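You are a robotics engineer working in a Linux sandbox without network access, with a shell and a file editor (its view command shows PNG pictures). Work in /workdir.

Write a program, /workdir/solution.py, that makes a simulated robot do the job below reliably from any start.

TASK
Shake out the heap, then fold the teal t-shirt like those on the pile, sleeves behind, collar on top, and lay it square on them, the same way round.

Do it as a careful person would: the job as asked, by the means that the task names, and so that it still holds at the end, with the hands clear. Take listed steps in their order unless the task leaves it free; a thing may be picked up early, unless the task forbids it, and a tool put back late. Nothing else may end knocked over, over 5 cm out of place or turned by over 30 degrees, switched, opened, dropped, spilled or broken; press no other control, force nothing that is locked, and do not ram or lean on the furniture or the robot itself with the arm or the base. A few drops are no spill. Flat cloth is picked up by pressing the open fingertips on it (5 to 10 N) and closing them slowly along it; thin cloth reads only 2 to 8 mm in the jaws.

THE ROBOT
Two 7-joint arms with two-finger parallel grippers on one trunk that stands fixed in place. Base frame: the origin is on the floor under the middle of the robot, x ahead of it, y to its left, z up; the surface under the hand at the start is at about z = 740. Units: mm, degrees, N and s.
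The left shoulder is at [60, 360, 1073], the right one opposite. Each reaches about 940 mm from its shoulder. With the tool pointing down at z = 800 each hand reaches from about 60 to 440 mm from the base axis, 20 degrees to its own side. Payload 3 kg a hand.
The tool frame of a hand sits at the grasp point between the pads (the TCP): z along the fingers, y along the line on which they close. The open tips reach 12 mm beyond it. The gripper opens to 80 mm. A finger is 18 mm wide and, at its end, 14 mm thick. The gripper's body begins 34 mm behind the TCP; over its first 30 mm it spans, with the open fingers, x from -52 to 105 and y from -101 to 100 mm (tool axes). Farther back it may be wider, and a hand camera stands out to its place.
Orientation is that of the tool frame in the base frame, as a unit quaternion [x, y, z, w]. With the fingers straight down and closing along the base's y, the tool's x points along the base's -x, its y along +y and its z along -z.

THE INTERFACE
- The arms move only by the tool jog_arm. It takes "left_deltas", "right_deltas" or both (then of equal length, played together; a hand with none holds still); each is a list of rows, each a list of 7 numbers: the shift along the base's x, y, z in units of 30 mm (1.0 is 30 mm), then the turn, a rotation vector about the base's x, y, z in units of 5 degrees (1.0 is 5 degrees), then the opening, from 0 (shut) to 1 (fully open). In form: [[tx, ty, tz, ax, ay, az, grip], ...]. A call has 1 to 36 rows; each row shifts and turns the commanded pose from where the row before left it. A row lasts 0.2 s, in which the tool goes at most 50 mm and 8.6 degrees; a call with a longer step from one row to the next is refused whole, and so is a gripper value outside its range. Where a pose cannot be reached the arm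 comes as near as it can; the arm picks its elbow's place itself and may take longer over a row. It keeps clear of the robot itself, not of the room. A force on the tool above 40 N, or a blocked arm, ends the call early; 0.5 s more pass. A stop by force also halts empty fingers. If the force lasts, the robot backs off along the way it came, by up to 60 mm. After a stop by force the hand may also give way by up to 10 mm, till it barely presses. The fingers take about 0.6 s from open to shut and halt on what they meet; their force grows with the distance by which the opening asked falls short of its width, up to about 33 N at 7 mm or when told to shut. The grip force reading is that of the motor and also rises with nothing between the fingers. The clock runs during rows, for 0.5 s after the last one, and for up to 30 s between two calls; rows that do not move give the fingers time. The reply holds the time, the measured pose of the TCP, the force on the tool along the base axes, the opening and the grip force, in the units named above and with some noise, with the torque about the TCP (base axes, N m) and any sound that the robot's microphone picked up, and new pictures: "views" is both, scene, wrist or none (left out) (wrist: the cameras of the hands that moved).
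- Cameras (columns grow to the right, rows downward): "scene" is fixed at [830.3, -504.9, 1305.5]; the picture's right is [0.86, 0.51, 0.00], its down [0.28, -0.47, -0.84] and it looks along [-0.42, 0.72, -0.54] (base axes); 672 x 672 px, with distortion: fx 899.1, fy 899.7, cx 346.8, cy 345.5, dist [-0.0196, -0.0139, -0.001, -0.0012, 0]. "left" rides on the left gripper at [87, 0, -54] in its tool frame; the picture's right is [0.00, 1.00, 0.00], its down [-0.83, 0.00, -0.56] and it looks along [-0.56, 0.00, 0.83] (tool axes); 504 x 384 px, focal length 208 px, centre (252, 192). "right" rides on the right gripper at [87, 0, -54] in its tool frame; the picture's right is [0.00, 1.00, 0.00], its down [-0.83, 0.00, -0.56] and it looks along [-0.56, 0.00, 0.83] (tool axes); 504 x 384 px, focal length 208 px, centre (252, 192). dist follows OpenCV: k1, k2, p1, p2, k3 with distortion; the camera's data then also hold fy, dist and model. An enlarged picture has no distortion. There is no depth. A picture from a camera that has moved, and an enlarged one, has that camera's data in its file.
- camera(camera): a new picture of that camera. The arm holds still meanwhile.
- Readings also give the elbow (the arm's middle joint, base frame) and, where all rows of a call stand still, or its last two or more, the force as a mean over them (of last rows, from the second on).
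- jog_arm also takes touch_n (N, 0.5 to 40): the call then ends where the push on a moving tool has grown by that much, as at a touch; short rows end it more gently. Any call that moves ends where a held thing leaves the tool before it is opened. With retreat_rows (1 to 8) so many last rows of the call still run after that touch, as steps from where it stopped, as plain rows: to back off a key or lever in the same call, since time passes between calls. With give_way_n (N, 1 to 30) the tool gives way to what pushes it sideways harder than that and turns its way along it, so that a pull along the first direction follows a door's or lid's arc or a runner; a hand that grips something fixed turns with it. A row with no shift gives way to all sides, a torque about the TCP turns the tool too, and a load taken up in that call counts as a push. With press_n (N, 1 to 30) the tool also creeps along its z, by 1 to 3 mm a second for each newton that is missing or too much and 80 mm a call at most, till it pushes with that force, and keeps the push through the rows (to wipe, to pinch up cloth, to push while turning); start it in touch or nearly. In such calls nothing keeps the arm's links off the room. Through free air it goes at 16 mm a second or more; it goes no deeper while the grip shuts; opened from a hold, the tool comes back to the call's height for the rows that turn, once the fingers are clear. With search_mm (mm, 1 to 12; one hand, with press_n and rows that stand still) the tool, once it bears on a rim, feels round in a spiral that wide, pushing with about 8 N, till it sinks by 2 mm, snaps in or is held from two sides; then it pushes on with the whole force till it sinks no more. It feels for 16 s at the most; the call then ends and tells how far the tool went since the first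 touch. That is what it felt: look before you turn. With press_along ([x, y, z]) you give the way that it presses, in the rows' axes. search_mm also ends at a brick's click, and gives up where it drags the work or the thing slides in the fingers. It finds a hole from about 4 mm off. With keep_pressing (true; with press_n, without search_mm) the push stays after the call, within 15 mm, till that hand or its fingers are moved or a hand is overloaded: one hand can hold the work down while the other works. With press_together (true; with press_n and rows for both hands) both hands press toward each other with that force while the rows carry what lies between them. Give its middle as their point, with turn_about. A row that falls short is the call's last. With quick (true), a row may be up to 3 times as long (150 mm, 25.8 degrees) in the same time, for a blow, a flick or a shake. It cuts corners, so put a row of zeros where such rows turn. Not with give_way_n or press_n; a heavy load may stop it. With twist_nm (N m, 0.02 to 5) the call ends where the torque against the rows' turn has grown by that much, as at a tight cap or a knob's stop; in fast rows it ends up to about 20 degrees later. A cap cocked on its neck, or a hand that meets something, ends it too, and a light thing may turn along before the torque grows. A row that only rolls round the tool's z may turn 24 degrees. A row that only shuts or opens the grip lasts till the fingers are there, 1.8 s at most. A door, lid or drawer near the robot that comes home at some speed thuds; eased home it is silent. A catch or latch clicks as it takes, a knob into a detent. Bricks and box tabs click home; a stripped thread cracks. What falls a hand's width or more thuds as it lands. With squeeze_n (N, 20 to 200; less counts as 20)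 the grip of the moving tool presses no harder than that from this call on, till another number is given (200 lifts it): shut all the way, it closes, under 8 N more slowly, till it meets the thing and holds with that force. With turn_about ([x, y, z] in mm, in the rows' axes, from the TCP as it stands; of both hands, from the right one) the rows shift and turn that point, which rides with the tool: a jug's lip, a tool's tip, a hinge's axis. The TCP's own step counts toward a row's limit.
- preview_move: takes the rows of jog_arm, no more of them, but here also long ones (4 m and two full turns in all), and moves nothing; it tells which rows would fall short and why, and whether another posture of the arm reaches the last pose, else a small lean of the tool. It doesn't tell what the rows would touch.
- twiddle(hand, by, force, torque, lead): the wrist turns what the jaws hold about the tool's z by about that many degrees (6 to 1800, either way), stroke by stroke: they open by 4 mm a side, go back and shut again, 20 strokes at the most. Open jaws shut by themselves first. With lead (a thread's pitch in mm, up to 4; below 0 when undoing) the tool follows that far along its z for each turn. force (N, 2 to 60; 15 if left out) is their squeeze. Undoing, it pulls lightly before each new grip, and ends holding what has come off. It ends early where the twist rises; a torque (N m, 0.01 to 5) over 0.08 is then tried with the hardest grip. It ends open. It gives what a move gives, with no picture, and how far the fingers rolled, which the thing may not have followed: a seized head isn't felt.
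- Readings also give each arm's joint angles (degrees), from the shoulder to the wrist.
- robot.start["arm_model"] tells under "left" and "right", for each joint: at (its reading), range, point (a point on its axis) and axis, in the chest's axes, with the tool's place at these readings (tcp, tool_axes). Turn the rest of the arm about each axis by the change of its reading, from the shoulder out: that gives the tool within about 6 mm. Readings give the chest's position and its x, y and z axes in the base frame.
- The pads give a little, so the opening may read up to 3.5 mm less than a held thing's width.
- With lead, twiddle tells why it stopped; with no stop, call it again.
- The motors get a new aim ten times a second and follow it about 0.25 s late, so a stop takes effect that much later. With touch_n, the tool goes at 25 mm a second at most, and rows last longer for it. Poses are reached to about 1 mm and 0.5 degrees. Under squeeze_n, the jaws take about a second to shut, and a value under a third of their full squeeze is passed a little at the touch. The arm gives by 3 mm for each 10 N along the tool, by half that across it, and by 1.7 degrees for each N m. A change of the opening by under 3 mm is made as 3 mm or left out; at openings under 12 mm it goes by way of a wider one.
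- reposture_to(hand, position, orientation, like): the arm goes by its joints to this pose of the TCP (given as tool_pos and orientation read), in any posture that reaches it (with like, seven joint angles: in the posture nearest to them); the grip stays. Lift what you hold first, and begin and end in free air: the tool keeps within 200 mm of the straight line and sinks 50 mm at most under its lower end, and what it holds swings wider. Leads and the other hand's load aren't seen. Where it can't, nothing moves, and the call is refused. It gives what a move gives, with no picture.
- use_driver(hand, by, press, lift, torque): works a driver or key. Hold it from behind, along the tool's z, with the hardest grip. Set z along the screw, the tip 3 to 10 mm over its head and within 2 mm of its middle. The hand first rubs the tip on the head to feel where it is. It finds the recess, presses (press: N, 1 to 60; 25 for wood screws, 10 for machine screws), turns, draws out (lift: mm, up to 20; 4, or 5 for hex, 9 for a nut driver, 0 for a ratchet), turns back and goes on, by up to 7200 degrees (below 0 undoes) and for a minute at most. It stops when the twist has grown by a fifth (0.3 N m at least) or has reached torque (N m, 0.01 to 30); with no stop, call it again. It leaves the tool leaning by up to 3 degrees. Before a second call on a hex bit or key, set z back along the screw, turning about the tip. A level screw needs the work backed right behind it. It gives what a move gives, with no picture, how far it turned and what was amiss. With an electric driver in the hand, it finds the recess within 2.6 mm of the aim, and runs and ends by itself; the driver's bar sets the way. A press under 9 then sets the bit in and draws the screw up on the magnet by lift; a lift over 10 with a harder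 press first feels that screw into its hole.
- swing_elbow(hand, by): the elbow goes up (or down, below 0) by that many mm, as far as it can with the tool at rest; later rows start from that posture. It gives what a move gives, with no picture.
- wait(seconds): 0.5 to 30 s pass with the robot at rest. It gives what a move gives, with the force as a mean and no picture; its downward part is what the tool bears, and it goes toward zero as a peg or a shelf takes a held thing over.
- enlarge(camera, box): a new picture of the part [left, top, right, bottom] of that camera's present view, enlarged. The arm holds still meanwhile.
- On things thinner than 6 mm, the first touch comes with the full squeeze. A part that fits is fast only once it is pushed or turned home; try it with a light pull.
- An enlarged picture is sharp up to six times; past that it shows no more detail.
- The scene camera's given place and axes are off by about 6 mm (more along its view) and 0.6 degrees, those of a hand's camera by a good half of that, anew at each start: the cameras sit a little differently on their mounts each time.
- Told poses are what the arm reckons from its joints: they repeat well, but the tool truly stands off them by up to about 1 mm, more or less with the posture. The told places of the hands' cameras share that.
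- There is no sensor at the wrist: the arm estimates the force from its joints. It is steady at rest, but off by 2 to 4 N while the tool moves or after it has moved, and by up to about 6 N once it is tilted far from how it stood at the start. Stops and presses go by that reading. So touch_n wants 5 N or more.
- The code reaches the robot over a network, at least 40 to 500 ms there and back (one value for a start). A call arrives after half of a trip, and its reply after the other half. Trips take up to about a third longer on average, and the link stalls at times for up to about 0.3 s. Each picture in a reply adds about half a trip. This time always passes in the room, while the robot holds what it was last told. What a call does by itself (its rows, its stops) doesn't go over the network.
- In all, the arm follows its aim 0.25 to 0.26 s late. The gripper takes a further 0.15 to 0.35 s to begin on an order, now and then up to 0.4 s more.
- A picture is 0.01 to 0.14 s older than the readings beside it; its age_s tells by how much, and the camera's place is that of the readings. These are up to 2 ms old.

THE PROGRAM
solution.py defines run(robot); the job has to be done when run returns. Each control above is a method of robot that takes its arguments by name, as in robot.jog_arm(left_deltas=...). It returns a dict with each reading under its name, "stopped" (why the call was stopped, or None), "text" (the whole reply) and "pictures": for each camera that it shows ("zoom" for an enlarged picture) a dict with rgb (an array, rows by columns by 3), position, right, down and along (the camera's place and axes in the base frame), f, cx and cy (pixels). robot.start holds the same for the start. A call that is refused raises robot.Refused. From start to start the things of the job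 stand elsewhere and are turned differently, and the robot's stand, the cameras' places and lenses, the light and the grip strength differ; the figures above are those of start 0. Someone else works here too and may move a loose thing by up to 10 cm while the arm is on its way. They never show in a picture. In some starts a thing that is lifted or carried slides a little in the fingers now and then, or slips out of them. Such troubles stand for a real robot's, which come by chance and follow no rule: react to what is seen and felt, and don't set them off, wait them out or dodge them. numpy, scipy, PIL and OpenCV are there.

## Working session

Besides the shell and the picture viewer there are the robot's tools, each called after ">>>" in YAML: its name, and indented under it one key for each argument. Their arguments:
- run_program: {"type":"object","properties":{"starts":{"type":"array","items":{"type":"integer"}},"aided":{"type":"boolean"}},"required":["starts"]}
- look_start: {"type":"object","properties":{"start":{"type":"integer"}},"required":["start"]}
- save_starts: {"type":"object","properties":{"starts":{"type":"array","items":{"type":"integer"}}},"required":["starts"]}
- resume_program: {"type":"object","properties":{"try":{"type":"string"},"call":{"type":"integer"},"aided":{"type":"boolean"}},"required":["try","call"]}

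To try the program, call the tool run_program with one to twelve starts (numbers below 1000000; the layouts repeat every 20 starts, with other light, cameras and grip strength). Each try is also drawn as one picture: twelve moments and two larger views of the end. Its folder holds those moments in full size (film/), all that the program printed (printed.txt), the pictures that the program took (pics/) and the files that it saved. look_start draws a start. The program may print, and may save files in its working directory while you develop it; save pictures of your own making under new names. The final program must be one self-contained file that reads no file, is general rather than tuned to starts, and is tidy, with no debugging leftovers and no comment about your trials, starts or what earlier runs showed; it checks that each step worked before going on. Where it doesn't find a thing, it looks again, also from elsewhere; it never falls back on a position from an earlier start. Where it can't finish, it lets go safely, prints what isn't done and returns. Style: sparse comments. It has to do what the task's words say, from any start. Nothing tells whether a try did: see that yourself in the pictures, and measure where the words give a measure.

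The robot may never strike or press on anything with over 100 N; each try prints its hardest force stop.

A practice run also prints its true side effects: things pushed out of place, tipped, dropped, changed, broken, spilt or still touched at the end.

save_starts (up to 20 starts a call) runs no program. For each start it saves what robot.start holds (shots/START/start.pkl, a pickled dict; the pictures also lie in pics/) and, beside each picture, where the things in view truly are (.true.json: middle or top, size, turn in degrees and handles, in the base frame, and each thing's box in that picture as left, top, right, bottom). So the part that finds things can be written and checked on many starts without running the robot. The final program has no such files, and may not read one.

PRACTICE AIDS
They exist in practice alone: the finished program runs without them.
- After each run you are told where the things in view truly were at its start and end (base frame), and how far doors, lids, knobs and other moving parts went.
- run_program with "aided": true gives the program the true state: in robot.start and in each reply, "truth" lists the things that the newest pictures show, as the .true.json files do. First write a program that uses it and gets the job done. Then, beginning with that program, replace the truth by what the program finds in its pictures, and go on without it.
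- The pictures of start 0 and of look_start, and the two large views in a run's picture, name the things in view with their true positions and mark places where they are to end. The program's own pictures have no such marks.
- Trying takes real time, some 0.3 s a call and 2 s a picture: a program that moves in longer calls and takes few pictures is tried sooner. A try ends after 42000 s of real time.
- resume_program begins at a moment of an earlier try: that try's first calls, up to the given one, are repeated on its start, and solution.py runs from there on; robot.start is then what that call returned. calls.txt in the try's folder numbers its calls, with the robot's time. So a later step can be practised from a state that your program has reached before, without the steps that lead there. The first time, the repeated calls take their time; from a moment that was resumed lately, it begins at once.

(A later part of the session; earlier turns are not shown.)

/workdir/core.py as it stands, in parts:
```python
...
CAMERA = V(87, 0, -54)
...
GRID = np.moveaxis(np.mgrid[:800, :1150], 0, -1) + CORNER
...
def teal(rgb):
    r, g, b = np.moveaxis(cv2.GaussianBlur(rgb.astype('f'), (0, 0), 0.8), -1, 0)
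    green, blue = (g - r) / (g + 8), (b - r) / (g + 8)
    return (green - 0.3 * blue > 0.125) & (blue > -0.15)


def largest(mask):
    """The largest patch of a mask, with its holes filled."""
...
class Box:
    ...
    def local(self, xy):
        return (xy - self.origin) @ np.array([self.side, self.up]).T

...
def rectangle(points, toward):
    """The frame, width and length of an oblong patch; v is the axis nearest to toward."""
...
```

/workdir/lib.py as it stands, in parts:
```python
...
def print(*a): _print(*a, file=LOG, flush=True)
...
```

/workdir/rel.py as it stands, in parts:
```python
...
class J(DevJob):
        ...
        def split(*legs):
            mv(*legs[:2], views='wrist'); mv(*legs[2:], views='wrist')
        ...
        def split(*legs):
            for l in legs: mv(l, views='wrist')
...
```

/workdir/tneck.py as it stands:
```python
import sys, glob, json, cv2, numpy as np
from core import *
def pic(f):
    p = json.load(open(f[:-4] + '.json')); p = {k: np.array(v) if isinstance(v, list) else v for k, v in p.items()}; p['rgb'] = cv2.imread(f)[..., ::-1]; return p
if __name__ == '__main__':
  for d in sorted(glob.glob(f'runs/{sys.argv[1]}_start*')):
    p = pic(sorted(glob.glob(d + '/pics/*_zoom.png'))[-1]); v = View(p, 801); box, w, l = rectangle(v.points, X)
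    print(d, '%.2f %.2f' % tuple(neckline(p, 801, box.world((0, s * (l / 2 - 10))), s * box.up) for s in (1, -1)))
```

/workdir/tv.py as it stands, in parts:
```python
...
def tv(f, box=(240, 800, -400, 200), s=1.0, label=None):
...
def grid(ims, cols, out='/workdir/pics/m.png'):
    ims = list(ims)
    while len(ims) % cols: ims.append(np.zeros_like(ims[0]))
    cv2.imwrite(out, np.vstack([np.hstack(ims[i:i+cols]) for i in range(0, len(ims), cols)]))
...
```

>>> run_program:
  starts: [100,101,103,106,108,110,112,113,115,116,118,119]
  aided: true

```text
start 100: the program ran to its end; ended at 352 s after 135 calls; force stops 0; side effects: none; picture: runs/039_start100/film.png
truly, at the start (base frame, mm): teal t-shirt middle [487.0, -159.0, 772.0], its own corners (two of the hem, then the upper outer ends) [[566.0, -154.0, 741.0], [494.0, -163.0, 741.0], [438.0, -61.0, 741.0], [542.0, -236.0, 741.0]], the middle of its top edge [403.0, -137.0, 745.0], 20% lying open
truly, at the end (base frame, mm): teal t-shirt middle [475.0, -570.0, 803.0], its own corners (two of the hem, then the upper outer ends) [[514.0, -488.0, 794.0], [547.0, -592.0, 794.0], [523.0, -614.0, 804.0], [491.0, -483.0, 806.0]], the middle of its top edge [597.0, -555.0, 771.0], 31% lying open

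start 101: the program ran to its end; ended at 366 s after 135 calls; force stops 0; side effects: none; picture: runs/039_start101/film.png
truly, at the start (base frame, mm): teal t-shirt middle [487.0, -159.0, 772.0], its own corners (two of the hem, then the upper outer ends) [[566.0, -155.0, 741.0], [494.0, -163.0, 741.0], [438.0, -61.0, 741.0], [542.0, -236.0, 741.0]], the middle of its top edge [403.0, -137.0, 745.0], 20% lying open; folded orange t-shirt middle [453.0, -556.0, 779.0], turned -82.0 degrees
truly, at the end (base frame, mm): teal t-shirt middle [455.0, -559.0, 803.0], its own corners (two of the hem, then the upper outer ends) [[523.0, -508.0, 794.0], [528.0, -573.0, 795.0], [501.0, -621.0, 807.0], [489.0, -497.0, 806.0]], the middle of its top edge [579.0, -539.0, 783.0], 29% lying open; foam whipper leaflet middle [994.0, 430.0, 1193.0], turned -90.0 degrees

start 103: the program ran to its end; ended at 902 s after 341 calls; force stops 0; side effects: none; picture: runs/039_start103/film.png
truly, at the start (base frame, mm): teal t-shirt middle [493.0, -141.0, 772.0], its own corners (two of the hem, then the upper outer ends) [[414.0, -145.0, 741.0], [486.0, -137.0, 741.0], [542.0, -239.0, 741.0], [438.0, -64.0, 741.0]], the middle of its top edge [577.0, -163.0, 745.0], 20% lying open; folded orange t-shirt middle [427.0, -494.0, 779.0], turned -93.0 degrees; folded yellow t-shirt middle [433.0, -488.0, 758.0], turned -95.0 degrees; beige laundry board middle [432.0, -490.0, 744.0], turned -94.0 degrees
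truly, at the end (base frame, mm): teal t-shirt middle [441.0, -501.0, 802.0], its own corners (two of the hem, then the upper outer ends) [[530.0, -477.0, 794.0], [495.0, -564.0, 796.0], [473.0, -554.0, 807.0], [520.0, -451.0, 804.0]], the middle of its top edge [561.0, -529.0, 779.0], 30% lying open
Letting go to look again: the shirt does not lie neatly on the pile.

start 106: the program ran to its end; ended at 327 s after 139 calls; force stops 0; side effects: none; picture: runs/039_start106/film.png
truly, at the start (base frame, mm): teal t-shirt middle [493.0, -141.0, 772.0], its own corners (two of the hem, then the upper outer ends) [[414.0, -145.0, 741.0], [486.0, -137.0, 741.0], [542.0, -239.0, 741.0], [438.0, -64.0, 741.0]], the middle of its top edge [577.0, -163.0, 745.0], 20% lying open
truly, at the end (base frame, mm): teal t-shirt middle [470.0, -574.0, 803.0], its own corners (two of the hem, then the upper outer ends) [[545.0, -507.0, 795.0], [527.0, -618.0, 791.0], [533.0, -633.0, 791.0], [495.0, -509.0, 806.0]], the middle of its top edge [592.0, -555.0, 772.0], 31% lying open

start 108: the program ran to its end; ended at 354 s after 135 calls; force stops 0; side effects: none; picture: runs/039_start108/film.png
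truly, at the start (base frame, mm): teal t-shirt middle [493.0, -141.0, 772.0], its own corners (two of the hem, then the upper outer ends) [[414.0, -145.0, 741.0], [486.0, -137.0, 741.0], [542.0, -239.0, 741.0], [438.0, -64.0, 741.0]], the middle of its top edge [577.0, -163.0, 745.0], 20% lying open; foam whipper leaflet middle [994.0, 430.0, 1193.0], turned -90.0 degrees
truly, at the end (base frame, mm): teal t-shirt middle [448.0, -604.0, 805.0], its own corners (two of the hem, then the upper outer ends) [[521.0, -549.0, 796.0], [521.0, -645.0, 796.0], [501.0, -672.0, 804.0], [449.0, -553.0, 803.0]], the middle of its top edge [575.0, -600.0, 786.0], 31% lying open; foam whipper leaflet middle [994.0, 430.0, 1193.0], turned -90.0 degrees

start 110: the program ran to its end; ended at 1147 s after 416 calls; force stops 0; side effects: none; picture: runs/039_start110/film.png
truly, at the start (base frame, mm): teal t-shirt middle [493.0, -141.0, 772.0], its own corners (two of the hem, then the upper outer ends) [[414.0, -145.0, 741.0], [486.0, -137.0, 741.0], [542.0, -239.0, 741.0], [438.0, -64.0, 741.0]], the middle of its top edge [577.0, -163.0, 745.0], 20% lying open
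truly, at the end (base frame, mm): teal t-shirt middle [430.0, -573.0, 803.0], its own corners (two of the hem, then the upper outer ends) [[519.0, -529.0, 795.0], [487.0, -621.0, 796.0], [456.0, -647.0, 804.0], [505.0, -577.0, 795.0]], the middle of its top edge [553.0, -601.0, 790.0], 31% lying open
Letting go to look again: the shirt does not lie neatly on the pile.

start 112: the program ran to its end; ended at 380 s after 146 calls; force stops 0; side effects: none; picture: runs/039_start112/film.png
truly, at the start (base frame, mm): teal t-shirt middle [493.0, -141.0, 772.0], its own corners (two of the hem, then the upper outer ends) [[414.0, -145.0, 741.0], [486.0, -137.0, 741.0], [542.0, -239.0, 741.0], [438.0, -64.0, 741.0]], the middle of its top edge [577.0, -163.0, 745.0], 20% lying open; folded orange t-shirt middle [434.0, -533.0, 779.0], turned -88.0 degrees; folded yellow t-shirt middle [439.0, -527.0, 758.0], turned -90.0 degrees; beige laundry board middle [439.0, -529.0, 744.0], turned -89.0 degrees
truly, at the end (base frame, mm): teal t-shirt middle [430.0, -545.0, 804.0], its own corners (two of the hem, then the upper outer ends) [[518.0, -520.0, 794.0], [484.0, -605.0, 797.0], [465.0, -624.0, 806.0], [466.0, -489.0, 799.0]], the middle of its top edge [557.0, -560.0, 782.0], 30% lying open

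start 113: the program ran to its end; ended at 901 s after 364 calls; force stops 0; side effects: none; picture: runs/039_start113/film.png
truly, at the start (base frame, mm): teal t-shirt middle [487.0, -159.0, 772.0], its own corners (two of the hem, then the upper outer ends) [[566.0, -154.0, 741.0], [494.0, -163.0, 741.0], [438.0, -61.0, 741.0], [542.0, -236.0, 741.0]], the middle of its top edge [403.0, -137.0, 745.0], 20% lying open; folded orange t-shirt middle [487.0, -576.0, 779.0], turned -89.0 degrees; folded yellow t-shirt middle [492.0, -570.0, 758.0], turned -91.0 degrees; beige laundry board middle [492.0, -571.0, 744.0], turned -90.0 degrees
truly, at the end (base frame, mm): teal t-shirt middle [483.0, -574.0, 804.0], its own corners (two of the hem, then the upper outer ends) [[554.0, -499.0, 795.0], [549.0, -617.0, 796.0], [523.0, -635.0, 812.0], [536.0, -482.0, 804.0]], the middle of its top edge [607.0, -569.0, 779.0], 30% lying open
Letting go to look again: the shirt does not lie neatly on the pile.
Letting go to look again: move stopped: stopped in row 4 (left hand): the held thing left the tool; the commanded pose is now the measured one.

start 115: the program ran to its end; ended at 367 s after 143 calls; force stops 0; side effects: none; picture: runs/039_start115/film.png
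truly, at the start (base frame, mm): teal t-shirt middle [487.0, -159.0, 772.0], its own corners (two of the hem, then the upper outer ends) [[566.0, -155.0, 741.0], [494.0, -163.0, 741.0], [438.0, -61.0, 741.0], [542.0, -236.0, 741.0]], the middle of its top edge [403.0, -137.0, 745.0], 20% lying open; folded orange t-shirt middle [484.0, -522.0, 779.0], turned -105.0 degrees; folded yellow t-shirt middle [491.0, -518.0, 758.0], turned -108.0 degrees; beige laundry board middle [491.0, -519.0, 744.0], turned -106.0 degrees
truly, at the end (base frame, mm): teal t-shirt middle [476.0, -522.0, 803.0], its own corners (two of the hem, then the upper outer ends) [[562.0, -481.0, 796.0], [549.0, -569.0, 799.0], [500.0, -586.0, 805.0], [492.0, -498.0, 803.0]], the middle of its top edge [595.0, -547.0, 785.0], 31% lying open; foam whipper leaflet middle [994.0, 430.0, 1193.0], turned -90.0 degrees

start 116: the program ran to its end; ended at 381 s after 148 calls; force stops 0; side effects: none; picture: runs/039_start116/film.png
truly, at the start (base frame, mm): teal t-shirt middle [493.0, -141.0, 772.0], its own corners (two of the hem, then the upper outer ends) [[414.0, -145.0, 741.0], [486.0, -137.0, 741.0], [542.0, -239.0, 741.0], [438.0, -64.0, 741.0]], the middle of its top edge [577.0, -163.0, 745.0], 20% lying open; folded orange t-shirt middle [454.0, -467.0, 779.0], turned -91.0 degrees; folded yellow t-shirt middle [460.0, -461.0, 758.0], turned -94.0 degrees; beige laundry board middle [459.0, -463.0, 744.0], turned -92.0 degrees; mixer tap leaflet middle [994.0, 430.0, 873.0], turned -90.0 degrees
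truly, at the end (base frame, mm): teal t-shirt middle [451.0, -466.0, 803.0], its own corners (two of the hem, then the upper outer ends) [[534.0, -420.0, 794.0], [510.0, -497.0, 794.0], [496.0, -523.0, 805.0], [494.0, -409.0, 804.0]], the middle of its top edge [578.0, -472.0, 783.0], 30% lying open

start 118: the program ran to its end; ended at 696 s after 269 calls; force stops 0; side effects: none; picture: runs/039_start118/film.png
truly, at the start (base frame, mm): teal t-shirt middle [487.0, -159.0, 772.0], its own corners (two of the hem, then the upper outer ends) [[566.0, -155.0, 741.0], [494.0, -163.0, 741.0], [438.0, -61.0, 741.0], [542.0, -236.0, 741.0]], the middle of its top edge [403.0, -137.0, 745.0], 20% lying open
truly, at the end (base frame, mm): teal t-shirt middle [466.0, -613.0, 804.0], its own corners (two of the hem, then the upper outer ends) [[561.0, -603.0, 794.0], [503.0, -687.0, 795.0], [454.0, -698.0, 798.0], [491.0, -583.0, 799.0]], the middle of its top edge [591.0, -645.0, 790.0], 31% lying open
Letting go to look again: the left hand caught no cloth.
Letting go to look again: the left hand caught no cloth.

start 119: the program ran to its end; ended at 367 s after 138 calls; force stops 0; side effects: none; picture: runs/039_start119/film.png
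truly, at the start (base frame, mm): teal t-shirt middle [493.0, -141.0, 772.0], its own corners (two of the hem, then the upper outer ends) [[414.0, -145.0, 741.0], [486.0, -137.0, 741.0], [542.0, -239.0, 741.0], [438.0, -64.0, 741.0]], the middle of its top edge [577.0, -163.0, 745.0], 20% lying open; folded orange t-shirt middle [466.0, -568.0, 779.0], turned -91.0 degrees; folded yellow t-shirt middle [472.0, -562.0, 758.0], turned -94.0 degrees
truly, at the end (base frame, mm): teal t-shirt middle [455.0, -575.0, 803.0], its own corners (two of the hem, then the upper outer ends) [[541.0, -526.0, 794.0], [519.0, -627.0, 807.0], [488.0, -656.0, 809.0], [486.0, -522.0, 806.0]], the middle of its top edge [582.0, -575.0, 789.0], 30% lying open
```

```bash
cd /workdir; R=$(ls runs | tail -1 | cut -c1-3); grep -H 'STOPPED\|TROUBLE' runs/${R}_*/log.txt | cut -c1-220; for d in runs/${R}_*; do echo ${d#*start} $(grep -c '== top' $d/log.txt) $(grep -B1 '== slid.*aim 465 -372' $d/log.txt | grep -c xx) $(grep 'off\|swing' $d/log.txt | cut -c4-120 | sed 's/sides.*\[/[/; s/top.. area//') $(grep '== slid' $d/log.txt | tail -1 | cut -c9-50); done; cat > packs.py <<'E'
import sys, glob, re
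from tv import *
ims=[]
for d in sorted(glob.glob(f'runs/{sys.argv[1]}_*')):
    k=int(re.findall(r'== top(\d+) area \d+ off',open(d+'/log.txt').read())[0])
    ims.append(tv(f'{d}/top{k-1:02d}.png',(280,560,-240,20),1.2,d.split('start')[1]))
    ims.append(tv(f'{d}/top{k:02d}.png',(320,600,-510,-250),1.2,''))
grid(ims,6)
E
python3 packs.py $R
```

```text
runs/039_start103/log.txt:== TROUBLE the shirt does not lie neatly on the pile
runs/039_start110/log.txt:== TROUBLE the shirt does not lie neatly on the pile
runs/039_start113/log.txt:== TROUBLE the shirt does not lie neatly on the pile
runs/039_start113/log.txt:198 lay.shake jog_ t=494(15) |540 80 1210 F2 w0.0 q10,108 |538 -379 1210 F3 w3.0 q10,123 STOPPED stopped in row 4 (left hand): the held thing left the tool; the commanded pose is now the measure
runs/039_start113/log.txt:== TROUBLE move stopped: stopped in row 4 (left hand): the held thing left the tool; the commanded pose is now the measured one
runs/039_start118/log.txt:== TROUBLE the left hand caught no cloth
runs/039_start118/log.txt:== TROUBLE the left hand caught no cloth
100 9 0 swing 0.4 [ 20. -14. -230.] 43 off -0 8 turn -1 194.6 228.7 edges -9 6 7 11 stick 6 to 475 -573 dir 14 (aim 462 -569 17) [([47
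101 9 0 swing 4.9 [ 15. 4. -221.] 41 off -4 6 turn 1 184.2 229.2 edges -5 4 -4 8 stick 3 to 457 -565 dir 11 (aim 450 -559 9) [([462
103 21 0 swing 10.9 [ 16. 6. -220.] swing 3.8 [ 17. -8. -218.] 43 off -5 3 turn 1 195.7 229.4 edges -14 1 2 6 stick 5 swing 7.0 [ 12. 2. -223.] swing 2.8 [ 11. -6. -223.] 42 off -1 6 turn -2 189.4 230.2 edges -3 1 3 7 stick 2 to 442 -505 dir -13 (aim 426 -497 -2) [([4
106 9 0 swing 5.3 [ 18. 8. -232.] swing 2.4 [ 17. 2. -231.] 42 off -5 7 turn 1 190.4 231.8 edges -8 5 -3 10 stick 2 to 468 -579 dir 8 (aim 460 -575 6) [([471.
108 9 0 swing 5.3 [ 16. -9. -222.] swing 3.6 [ 20. -14. -221.] 43 off -1 5 turn 0 196.8 228.3 edges -8 4 5 7 stick 2 to 450 -602 dir 8 (aim 444 -603 8) [([453.
110 26 0 swing -0.4 [ 18. -4. -212.] 40 off -6 -3 turn 1 183.5 228.5 edges -7 -4 -7 0 stick 2 swing 5.0 [ 20. -5. -220.] swing 2.4 [ 20. -10. -219.] 43 off -5 1 turn -0 192.7 232.9 edges -11 -3 0 5 stick 3 to 432 -576 dir -9 (aim 430 -573 -1) [([44
112 9 0 swing 13.9 [ 15. 19. -227.] swing 6.9 [ 14. -0. -226.] 43 off 3 6 turn -4 194.6 236.1 edges -2 -3 11 11 stick 2 to 435 -548 dir -7 (aim 434 -539 3) [([435
113 22 0 swing 11.7 [ -1. 4. -238.] swing 5.9 [ 10. -10. -236.] 42 off -5 14 turn 1 193.0 235.4 edges -9 9 -1 21 stick 1 swing 9.0 [ 14. 4. -226.] swing 4.2 [ 18. -8. -225.] 42 off -4 7 turn 1 190.7 232.5 edges -10 3 1 11 stick 4 to 488 -576 dir 5 (aim 488 -573 3) [([486.
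115 9 0 swing 1.1 [ 24. -20. -220.] 43 off -1 6 turn 0 194.8 226.6 edges -7 6 5 7 stick 3 to 476 -520 dir -4 (aim 483 -520 -14) [([4
116 9 0 swing 2.9 [ 13. 6. -226.] 43 off -4 5 turn 0 191.6 232.2 edges -9 3 1 10 stick 3 to 455 -471 dir -2 (aim 453 -468 1) [([457
118 19 0 swing 13.7 [ 8. 31. -220.] swing 6.1 [ 9. 16. -221.] 45 off -2 -0 turn -6 195.7 239.7 edges -8 -13 16 7 stick 10 to 474 -627 dir -20 (aim 480 -618 -21) [([
119 9 0 swing 5.5 [ 16. 8. -223.] swing 2.5 [ 14. 1. -223.] 43 off -1 4 turn -0 194.0 233.4 edges -6 -0 6 9 stick 3 to 460 -577 dir -0 (aim 463 -570 -0) [([46
```

View /workdir/pics/m.png

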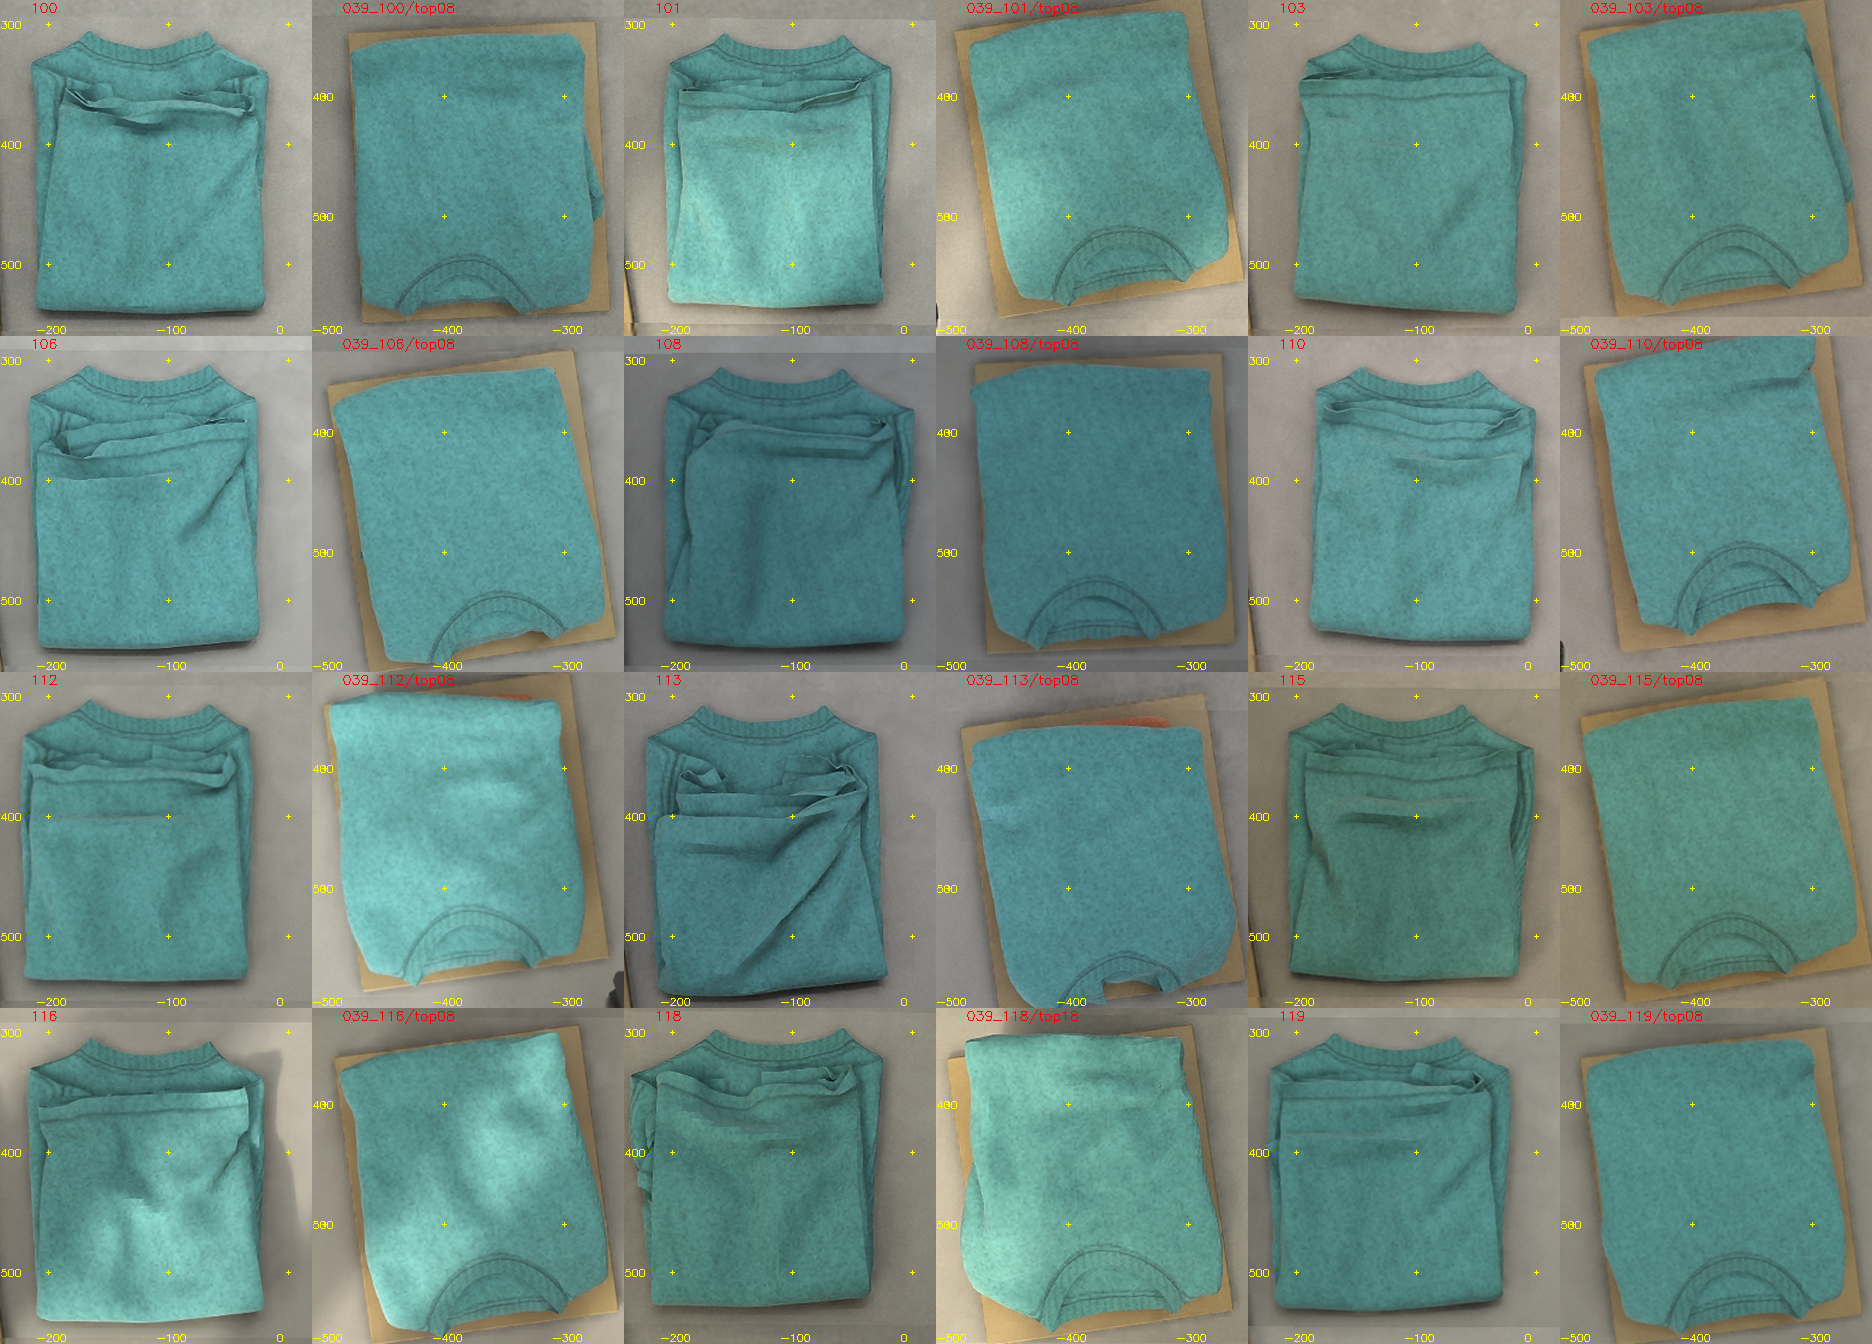

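```bash
cd /workdir; for s in 118 110 113 103; do echo; echo $s; grep '^==' runs/039_start$s/log.txt | grep -v 'slid\|swing\|neat' | cut -c4-100; done; grep -B6 'caught no' runs/039_start118/log.txt | cut -c1-130; for d in runs/039_*; do grep -B14 '== top.* off' $d/log.txt >/dev/null; python3 - "$d" <<'E'
import sys,re
L=[l for l in open(sys.argv[1]+'/log.txt') if l.startswith('==')]
for i,l in enumerate(L):
    if ' off ' in l:
        T=[x for x in L[:i] if re.match(r'== top\d+ area \d+ [\d.]+ [\d.]+$',x)]
        print(sys.argv[1][-3:], 'strip',T[-3].split()[-2:], 'packet',T[-1].split()[-2:], l.split('off')[1].strip())
E
done
```

```text
118
pile 480.1 -618.0 dir -21.0 size 188.3 227.8 top 797.5 ([483.0, -612.0, 779.0], -22.0)
top00 area 31 fit inf o=-220,0 up=0 fold 90 -280 False False
hang [495.  -7.]
top01 area 107 fit 0.039 o=268,-297 up=36 fold 49 96 False True
top02 area 108 fit 0.039 o=670,-123 up=-176 fold -93 -313 True True
top03 area 145 fit 0.028 o=733,-116 up=178 fold 90 -280 spread
front False
top04 area 110 fit 0.021 o=736,-119 up=177 fold 179 -85
TROUBLE the left hand caught no cloth
top05 area 109 fit 0.025 o=737,-121 up=177 fold 178 -83
TROUBLE the left hand caught no cloth
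top06 area 109 fit 0.026 o=737,-121 up=178 fold 178 -84
top07 area 87 204.8 436.2
top08 area 45 222.8 222.5
top09 area 45 fit inf o=-220,0 up=0 fold 90 -280 False False
hang [380.  -3.]
top10 area 84 fit 0.155 o=721,-24 up=-136 fold 28 123 False False
hang [529.  44.]
top11 area 107 fit 0.042 o=255,-24 up=-37 fold 128 98 False True
top12 area 116 fit 0.028 o=675,-164 up=178 fold -88 -326 True True
top13 area 147 fit 0.041 o=731,-111 up=-179 fold 90 -280 spread
front False
top14 area 109 fit 0.027 o=732,-109 up=-179 fold 179 -78
top15 area 83 189.7 437.0
top16 area 42 196.8 223.6
top17 area 42 196.8 223.8
top18 area 45 off -2 -0 turn -6 195.7 239.7 edges -8 -13 16 7 stick 10
front True
The shirt lies folded on the pile.

110
pile 429.6 -572.7 dir -1.4 size 186.2 227.3 top 787.0 ([436.0, -574.0, 779.0], -2.0)
top00 area 28 fit inf o=-220,0 up=0 fold 90 -280 False False
hang [489.  20.]
top01 area 105 fit 0.041 o=270,-280 up=38 fold 48 97 False True
top02 area 103 fit 0.052 o=669,-126 up=-177 fold -92 -308 True True
top03 area 140 fit 0.036 o=732,-110 up=178 fold 90 -280 spread
front False
top04 area 111 fit 0.031 o=733,-110 up=176 fold -179 -93
top05 area 77 183.8 428.1
top06 area 38 182.6 220.0
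top07 area 38 182.2 219.9
top08 area 40 off -6 -3 turn 1 183.5 228.5 edges -7 -4 -7 0 stick 2
front True
top09 area 51 fit inf o=-220,0 up=0 fold 90 -280 False False
hang [421.   1.]
top10 area 70 fit 0.175 o=245,-293 up=56 fold 35 113 False False
hang [519. -51.]
top11 area 94 fit 0.021 o=234,-304 up=41 fold 47 116 False True
top12 area 107 fit 0.063 o=677,-125 up=-179 fold -89 -320 True True
top13 area 138 fit 0.053 o=725,-109 up=-179 fold 90 -280 spread
front True
hang [485.   1.]
top14 area 70 fit 0.221 o=481,-302 up=132 fold -38 -120 False False
hang [502.  63.]
top15 area 91 fit 0.047 o=225,-293 up=36 fold 51 129 False True
top16 area 107 fit 0.045 o=667,-127 up=-177 fold -91 -312 True True
top17 area 139 fit 0.046 o=730,-110 up=179 fold 90 -280 spread
front True
hang [447. -47.]
top18 area 99 fit 0.033 o=615,-58 up=-169 fold -95 -278 True True
top19 area 128 fit 0.036 o=773,-114 up=-178 fold 87 39 False True
top20 area 134 fit 0.068 o=702,-122 up=177 fold 90 -280 spread
front False
top21 area 107 fit 0.041 o=705,-122 up=175 fold 179 -86
top22 area 78 185.4 424.5
top23 area 40 187.4 222.3
top24 area 40 187.4 222.0
top25 area 43 off -5 1 turn -0 192.7 232.9 edges -11 -3 0 5 stick 3
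front True
The shirt lies folded on the pile.

113
pile 488.3 -572.9 dir 2.5 size 186.8 227.0 top 792.6 ([487.0, -576.0, 779.0], 1.0)
top00 area 30 fit inf o=-220,0 up=0 fold 90 -280 False False
hang [484.  37.]
top01 area 105 fit 0.062 o=277,-275 up=38 fold 47 92 False True
top02 area 105 fit 0.051 o=680,-111 up=-176 fold -91 -312 True True
top03 area 141 fit 0.032 o=734,-115 up=-179 fold 90 -280 spread
front False
top04 area 111 fit 0.029 o=738,-114 up=179 fold 179 -94
top05 area 81 192.4 431.1
top06 area 42 190.8 233.4
top07 area 42 190.4 233.4
top08 area 42 off -5 14 turn 1 193.0 235.4 edges -9 9 -1 21 stick 1
top09 area 56 fit inf o=-220,0 up=0 fold 90 -280 False False
hang [315.   7.]
top10 area 62 fit 0.324 o=434,180 up=-103 fold -179 0 False False
hang [484.  72.]
top11 area 100 fit 0.053 o=228,-291 up=35 fold 53 127 False True
TROUBLE move stopped: stopped in row 4 (left hand): the held thing left the tool; the commanded p
top12 area 38 fit inf o=-220,0 up=0 fold 90 -280 False False
hang [404. -19.]
top13 area 81 fit 0.156 o=250,-246 up=42 fold 43 113 False False
hang [479. -72.]
top14 area 85 fit 0.025 o=489,-294 up=131 fold -39 -126 False False
hang [486.  19.]
top15 area 111 fit 0.028 o=674,-188 up=165 fold -84 -319 True True
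top16 area 145 fit 0.033 o=729,-112 up=177 fold 90 -280 spread
front False
top17 area 114 fit 0.022 o=731,-115 up=176 fold -179 -99
top18 area 81 190.2 431.7
top19 area 41 186.3 230.1
top20 area 41 186.3 230.1
top21 area 42 off -4 7 turn 1 190.7 232.5 edges -10 3 1 11 stick 4
front True
The shirt lies folded on the pile.

103
pile 425.7 -497.0 dir -1.5 size 186.7 227.2 top 792.1 ([427.0, -494.0, 779.0], -3.0)
top00 area 29 fit inf o=-220,0 up=0 fold 90 -280 False False
hang [437. -29.]
top01 area 107 fit 0.041 o=268,-239 up=38 fold 49 90 False True
top02 area 101 fit 0.053 o=672,-92 up=-173 fold -92 -299 True True
top03 area 141 fit 0.033 o=734,-115 up=178 fold 90 -280 spread
front False
top04 area 108 fit 0.028 o=737,-114 up=176 fold 179 -86
top05 area 79 187.2 431.4
top06 area 39 184.2 219.7
top07 area 39 183.8 219.9
top08 area 43 off -5 3 turn 1 195.7 229.4 edges -14 1 2 6 stick 5
front True
top09 area 56 fit inf o=-220,0 up=0 fold 90 -280 False False
hang [324.  45.]
top10 area 66 fit 0.216 o=394,-20 up=-44 fold -86 -202 False False
hang [484. -10.]
top11 area 81 fit 0.096 o=231,-309 up=53 fold 39 112 False False
hang [477.  53.]
top12 area 99 fit 0.044 o=653,-155 up=178 fold -90 -284 True True
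top13 area 126 fit 0.031 o=788,-116 up=178 fold 93 51 False True
top14 area 118 fit 0.053 o=699,-106 up=179 fold -89 -349 True True
top15 area 144 fit 0.033 o=738,-111 up=-179 fold 90 -280 spread
front False
top16 area 110 fit 0.029 o=739,-115 up=179 fold -179 -93
top17 area 79 188.2 429.2
top18 area 40 186.1 225.8
top19 area 40 185.6 225.2
top20 area 42 off -1 6 turn -2 189.4 230.2 edges -3 1 3 7 stick 2
front True
The shirt lies folded on the pile.
== top04 area 110 fit 0.021 o=736,-119 up=177 fold 179 -85
75 attempt.fold_side jog_ t=185(5) |407 -301 818 F1 w40.0 q9,74 |717 -270 1016 F3 w39.2 q1,96
76 fold_side.pinch jog_ t=187(2) |406 -304 818 F1 w40.0 q9,73 |717 -269 880 F2 w39.2 q1,101
77 fold_side.pinch jog_ t=190(24) |406 -303 760 F3 w40.0 q8,70 |716 -270 760 F1 w39.2 q1,98
78 fold_side.pinch jog_ t=191(25) |406 -303 758 F6 w40.0 q8,70 |718 -270 755 F6 w39.2 q1,98
79 fold_side.pinch jog_ t=193(41) |407 -290 758 F6 w0.0 q9,75 |718 -252 755 F8 w2.4 q1,97
== TROUBLE the left hand caught no cloth
--
86 attempt.fold_side jog_ t=210(3) |441 -306 817 F2 w40.0 q5,64 |717 -268 1015 F1 w40.0 q3,95
87 fold_side.pinch jog_ t=211(3) |440 -306 817 F2 w40.0 q5,64 |717 -268 880 F2 w40.0 q2,101
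88 fold_side.pinch jog_ t=213(11) |439 -306 760 F2 w40.0 q4,62 |717 -268 760 F2 w40.0 q2,98
89 fold_side.pinch jog_ t=215(30) |440 -307 757 F7 w40.0 q4,61 |717 -268 755 F4 w40.0 q2,98
90 fold_side.pinch jog_ t=216(25) |440 -307 757 F7 w40.0 q4,61 |717 -268 755 F7 w40.0 q2,98
91 fold_side.pinch jog_ t=219(43) |441 -294 757 F6 w0.3 q5,67 |719 -250 755 F8 w2.0 q2,97
== TROUBLE the left hand caught no cloth
100 strip ['190.6', '429.1'] packet ['188.6', '228.8'] -0 8 turn -1 194.6 228.7 edges -9 6 7 11 stick 6
101 strip ['182.5', '425.0'] packet ['182.6', '220.7'] -4 6 turn 1 184.2 229.2 edges -5 4 -4 8 stick 3
103 strip ['187.2', '431.4'] packet ['183.8', '219.9'] -5 3 turn 1 195.7 229.4 edges -14 1 2 6 stick 5
103 strip ['188.2', '429.2'] packet ['185.6', '225.2'] -1 6 turn -2 189.4 230.2 edges -3 1 3 7 stick 2
106 strip ['189.1', '431.1'] packet ['186.2', '230.0'] -5 7 turn 1 190.4 231.8 edges -8 5 -3 10 stick 2
108 strip ['199.6', '430.2'] packet ['200.7', '226.6'] -1 5 turn 0 196.8 228.3 edges -8 4 5 7 stick 2
110 strip ['183.8', '428.1'] packet ['182.2', '219.9'] -6 -3 turn 1 183.5 228.5 edges -7 -4 -7 0 stick 2
110 strip ['185.4', '424.5'] packet ['187.4', '222.0'] -5 1 turn -0 192.7 232.9 edges -11 -3 0 5 stick 3
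112 strip ['189.6', '432.3'] packet ['189.5', '226.5'] 3 6 turn -4 194.6 236.1 edges -2 -3 11 11 stick 2
113 strip ['192.4', '431.1'] packet ['190.4', '233.4'] -5 14 turn 1 193.0 235.4 edges -9 9 -1 21 stick 1
113 strip ['190.2', '431.7'] packet ['186.3', '230.1'] -4 7 turn 1 190.7 232.5 edges -10 3 1 11 stick 4
115 strip ['196.6', '431.0'] packet ['198.7', '224.5'] -1 6 turn 0 194.8 226.6 edges -7 6 5 7 stick 3
116 strip ['190.6', '434.9'] packet ['191.1', '228.6'] -4 5 turn 0 191.6 232.2 edges -9 3 1 10 stick 3
118 strip ['189.7', '437.0'] packet ['196.8', '223.8'] -2 -0 turn -6 195.7 239.7 edges -8 -13 16 7 stick 10
119 strip ['193.6', '432.2'] packet ['196.6', '223.7'] -1 4 turn -0 194.0 233.4 edges -6 -0 6 9 stick 3
```

```bash
cd /workdir; python3 - <<'E'
import glob,re
out=[]
for d in sorted(glob.glob('runs/032_*')+glob.glob('runs/037_*')+glob.glob('runs/039_*')):
    L=[l for l in open(d+'/log.txt') if re.match(r'\d+ ',l) and '|' in l]
    def P(l): return [tuple(float(x) for x in m) for m in re.findall(r'\|(-?\d+) (-?\d+) (\d+) F(\d+) w([\d.]+) q(-?\d+),(\d+)',l)]
    for a,b in zip(L,L[1:]):
        if 'fold_side.pinch' in a and 'fold_side.pinch' in b:
            pa,pb=P(a)[0],P(b)[0]
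            if pa[4]>25 and pb[4]<25 and pa[1]<-200: out.append('%s %d,%d,%d q%d w%.1f'%(d.split('start')[1],*pa[:3],pa[6],pb[4]))
print(' | '.join(out))
from tv import *
grid([tv(f'runs/039_start118/top{k:02d}.png',(290,760,-390,30),1.3,f'118:{k}') for k in (4,5,6,7)],4)
E
cp pics/m.png pics/a.png; python3 - <<'E'
import glob, cv2, numpy as np
from core import *
from tneck import pic
for f in sorted(glob.glob(f'runs/039_start118/pics/*_left.png'))[:12]:
    p=pic(f); R=np.array([ -0.83*p['down']-0.56*p['along'], p['right'], -0.56*p['down']+0.83*p['along']]).T
    tcp=p['position']-R@CAMERA
    if tcp[1]<-250: print(f,tcp.round(),'z',R[:,2].round(2),'y',R[:,1].round(2))
E
```

```text
61 396,-300,758 q73 w6.2 | 63 407,-315,756 q64 w2.4 | 66 407,-312,757 q66 w5.1 | 67 399,-304,757 q71 w5.6 | 68 402,-306,756 q69 w3.9 | 70 393,-316,756 q67 w5.6 | 71 396,-304,757 q72 w6.8 | 72 405,-291,757 q74 w5.5 | 73 394,-295,756 q75 w7.0 | 75 408,-304,756 q69 w4.3 | 76 431,-314,756 q59 w3.4 | 79 403,-303,758 q71 w7.0 | 80 400,-299,756 q73 w5.3 | 82 406,-306,757 q68 w6.1 | 82 403,-320,756 q63 w3.6 | 84 398,-294,755 q75 w5.5 | 85 417,-299,756 q69 w4.2 | 85 411,-306,756 q68 w3.6 | 87 408,-304,756 q69 w5.5 | 89 405,-296,756 q73 w6.2 | 91 396,-293,756 q75 w5.2 | 93 404,-304,756 q70 w3.1 | 93 401,-298,757 q73 w5.3 | 94 406,-305,757 q69 w5.4 | 97 396,-297,757 q74 w3.7 | 98 398,-298,756 q73 w3.7 | 99 412,-302,756 q69 w4.1 | 100 397,-301,757 q73 w6.1 | 101 402,-294,756 q74 w5.8 | 103 409,-293,758 q73 w3.4 | 103 392,-315,757 q68 w3.4 | 106 398,-302,757 q72 w6.1 | 108 406,-305,756 q69 w3.4 | 110 396,-292,757 q76 w5.6 | 110 374,-303,759 q76 w4.7 | 112 407,-306,757 q69 w3.8 | 113 428,-312,757 q62 w5.0 | 113 401,-300,756 q72 w5.6 | 115 407,-307,757 q68 w4.2 | 116 410,-304,756 q69 w3.1 | 118 406,-303,758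 q70 w0.0 | 118 440,-307,757 q61 w0.3 | 118 446,-306,757 q59 w2.5 | 118 430,-316,757 q59 w0.8 | 119 401,-306,756 q70 w2.1
runs/039_start118/pics/019_left.png [ 549. -251.  879.] z [ 0.08 -0.11 -0.99] y [-0.8 -0.6  0. ]
runs/039_start118/pics/098_left.png [ 406. -303.  817.] z [-0.  0. -1.] y [-0.04 -1.   -0.  ]
runs/039_start118/pics/111_left.png [ 442. -306.  816.] z [ 0.  0. -1.] y [0.03 1.   0.  ]
runs/039_start118/pics/127_left.png [ 448. -305.  817.] z [ 0.   -0.01 -1.  ] y [ 0.03  1.   -0.01]
```

View /workdir/pics/a.png

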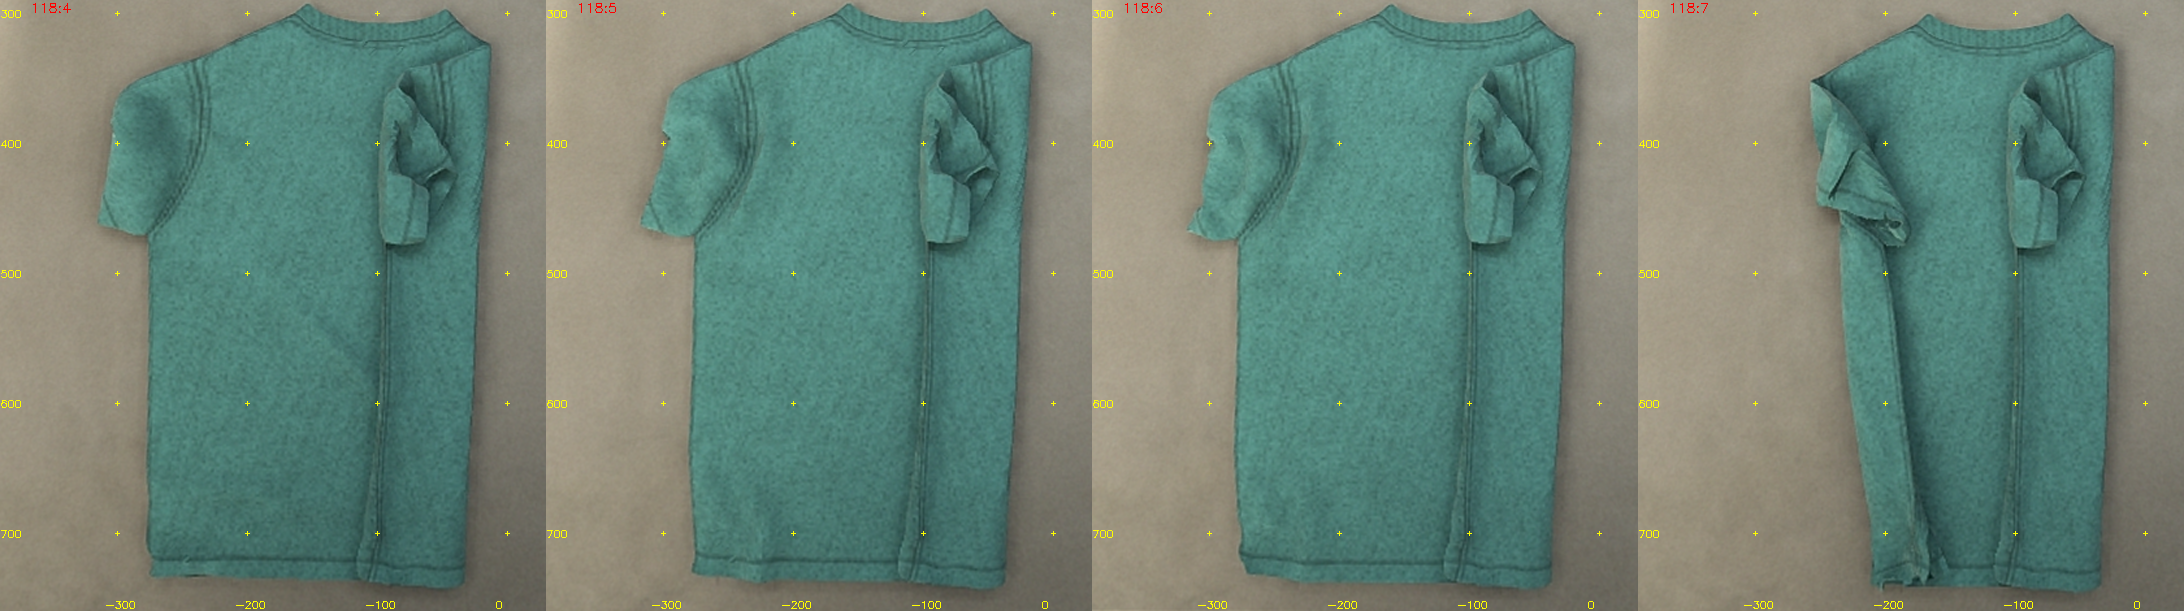

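```bash
cd /workdir; python3 - <<'E'
import glob,re,cv2,numpy as np
from core import *
def pts(f):
    im=cv2.imread(f)[...,::-1]; m=largest(teal(im)); return GRID[:,100:][m]
def bulge(f):
    p=pts(f); box,w,l=rectangle(p,-X); return w, np.percentile(np.abs(box.local(p)[:,0]),99.9)-w/2
out=[]
for d in sorted(glob.glob('runs/029_*')+glob.glob('runs/032_*')+glob.glob('runs/037_*')+glob.glob('runs/039_*')):
    L=[l for l in open(d+'/log.txt') if l.startswith('== top')]
    for i,l in enumerate(L):
        m=re.match(r'== top(\d+) area \d+ [\d.]+ (4[\d.]+)$',l)
        if m:
            k=int(m[1]); a=bulge(f'{d}/top{k:02d}.png'); b=bulge(f'{d}/top{k+1:02d}.png')
            c=bulge(f'{d}/top{k+3:02d}.png') if i+3<len(L) and ' off ' in L[i+3] else (0,0)
            out.append((a[1],'%s strip %.0f+%.0f packet %.0f+%.0f final %.0f+%.0f'%(d[5:],*a,*b,*c)))
out.sort()
print(len(out),np.percentile([o[0] for o in out],[10,50,75,90]).round(1)); print('\n'.join(o[1] for o in out[-14:]))
E
```

```text
55 [1.  3.4 5.7 7.7]
032_start66 strip 193+6 packet 196+2 final 190+3
037_start87 strip 187+6 packet 187+2 final 194+2
037_start89 strip 180+6 packet 180+2 final 189+4
037_start99 strip 174+6 packet 174+3 final 190+5
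032_start73 strip 181+7 packet 188+8 final 195+4
039_start108 strip 200+7 packet 201+3 final 196+2
039_start119 strip 194+7 packet 197+2 final 194+3
037_start84 strip 173+7 packet 172+3 final 174+2
032_start61 strip 192+8 packet 191+4 final 195+3
037_start97 strip 195+9 packet 200+4 final 196+2
039_start115 strip 197+9 packet 198+3 final 196+2
032_start72 strip 183+9 packet 183+4 final 197+5
039_start118 strip 190+13 packet 197+7 final 201+7
039_start118 strip 205+14 packet 223+3 final 0+0
```

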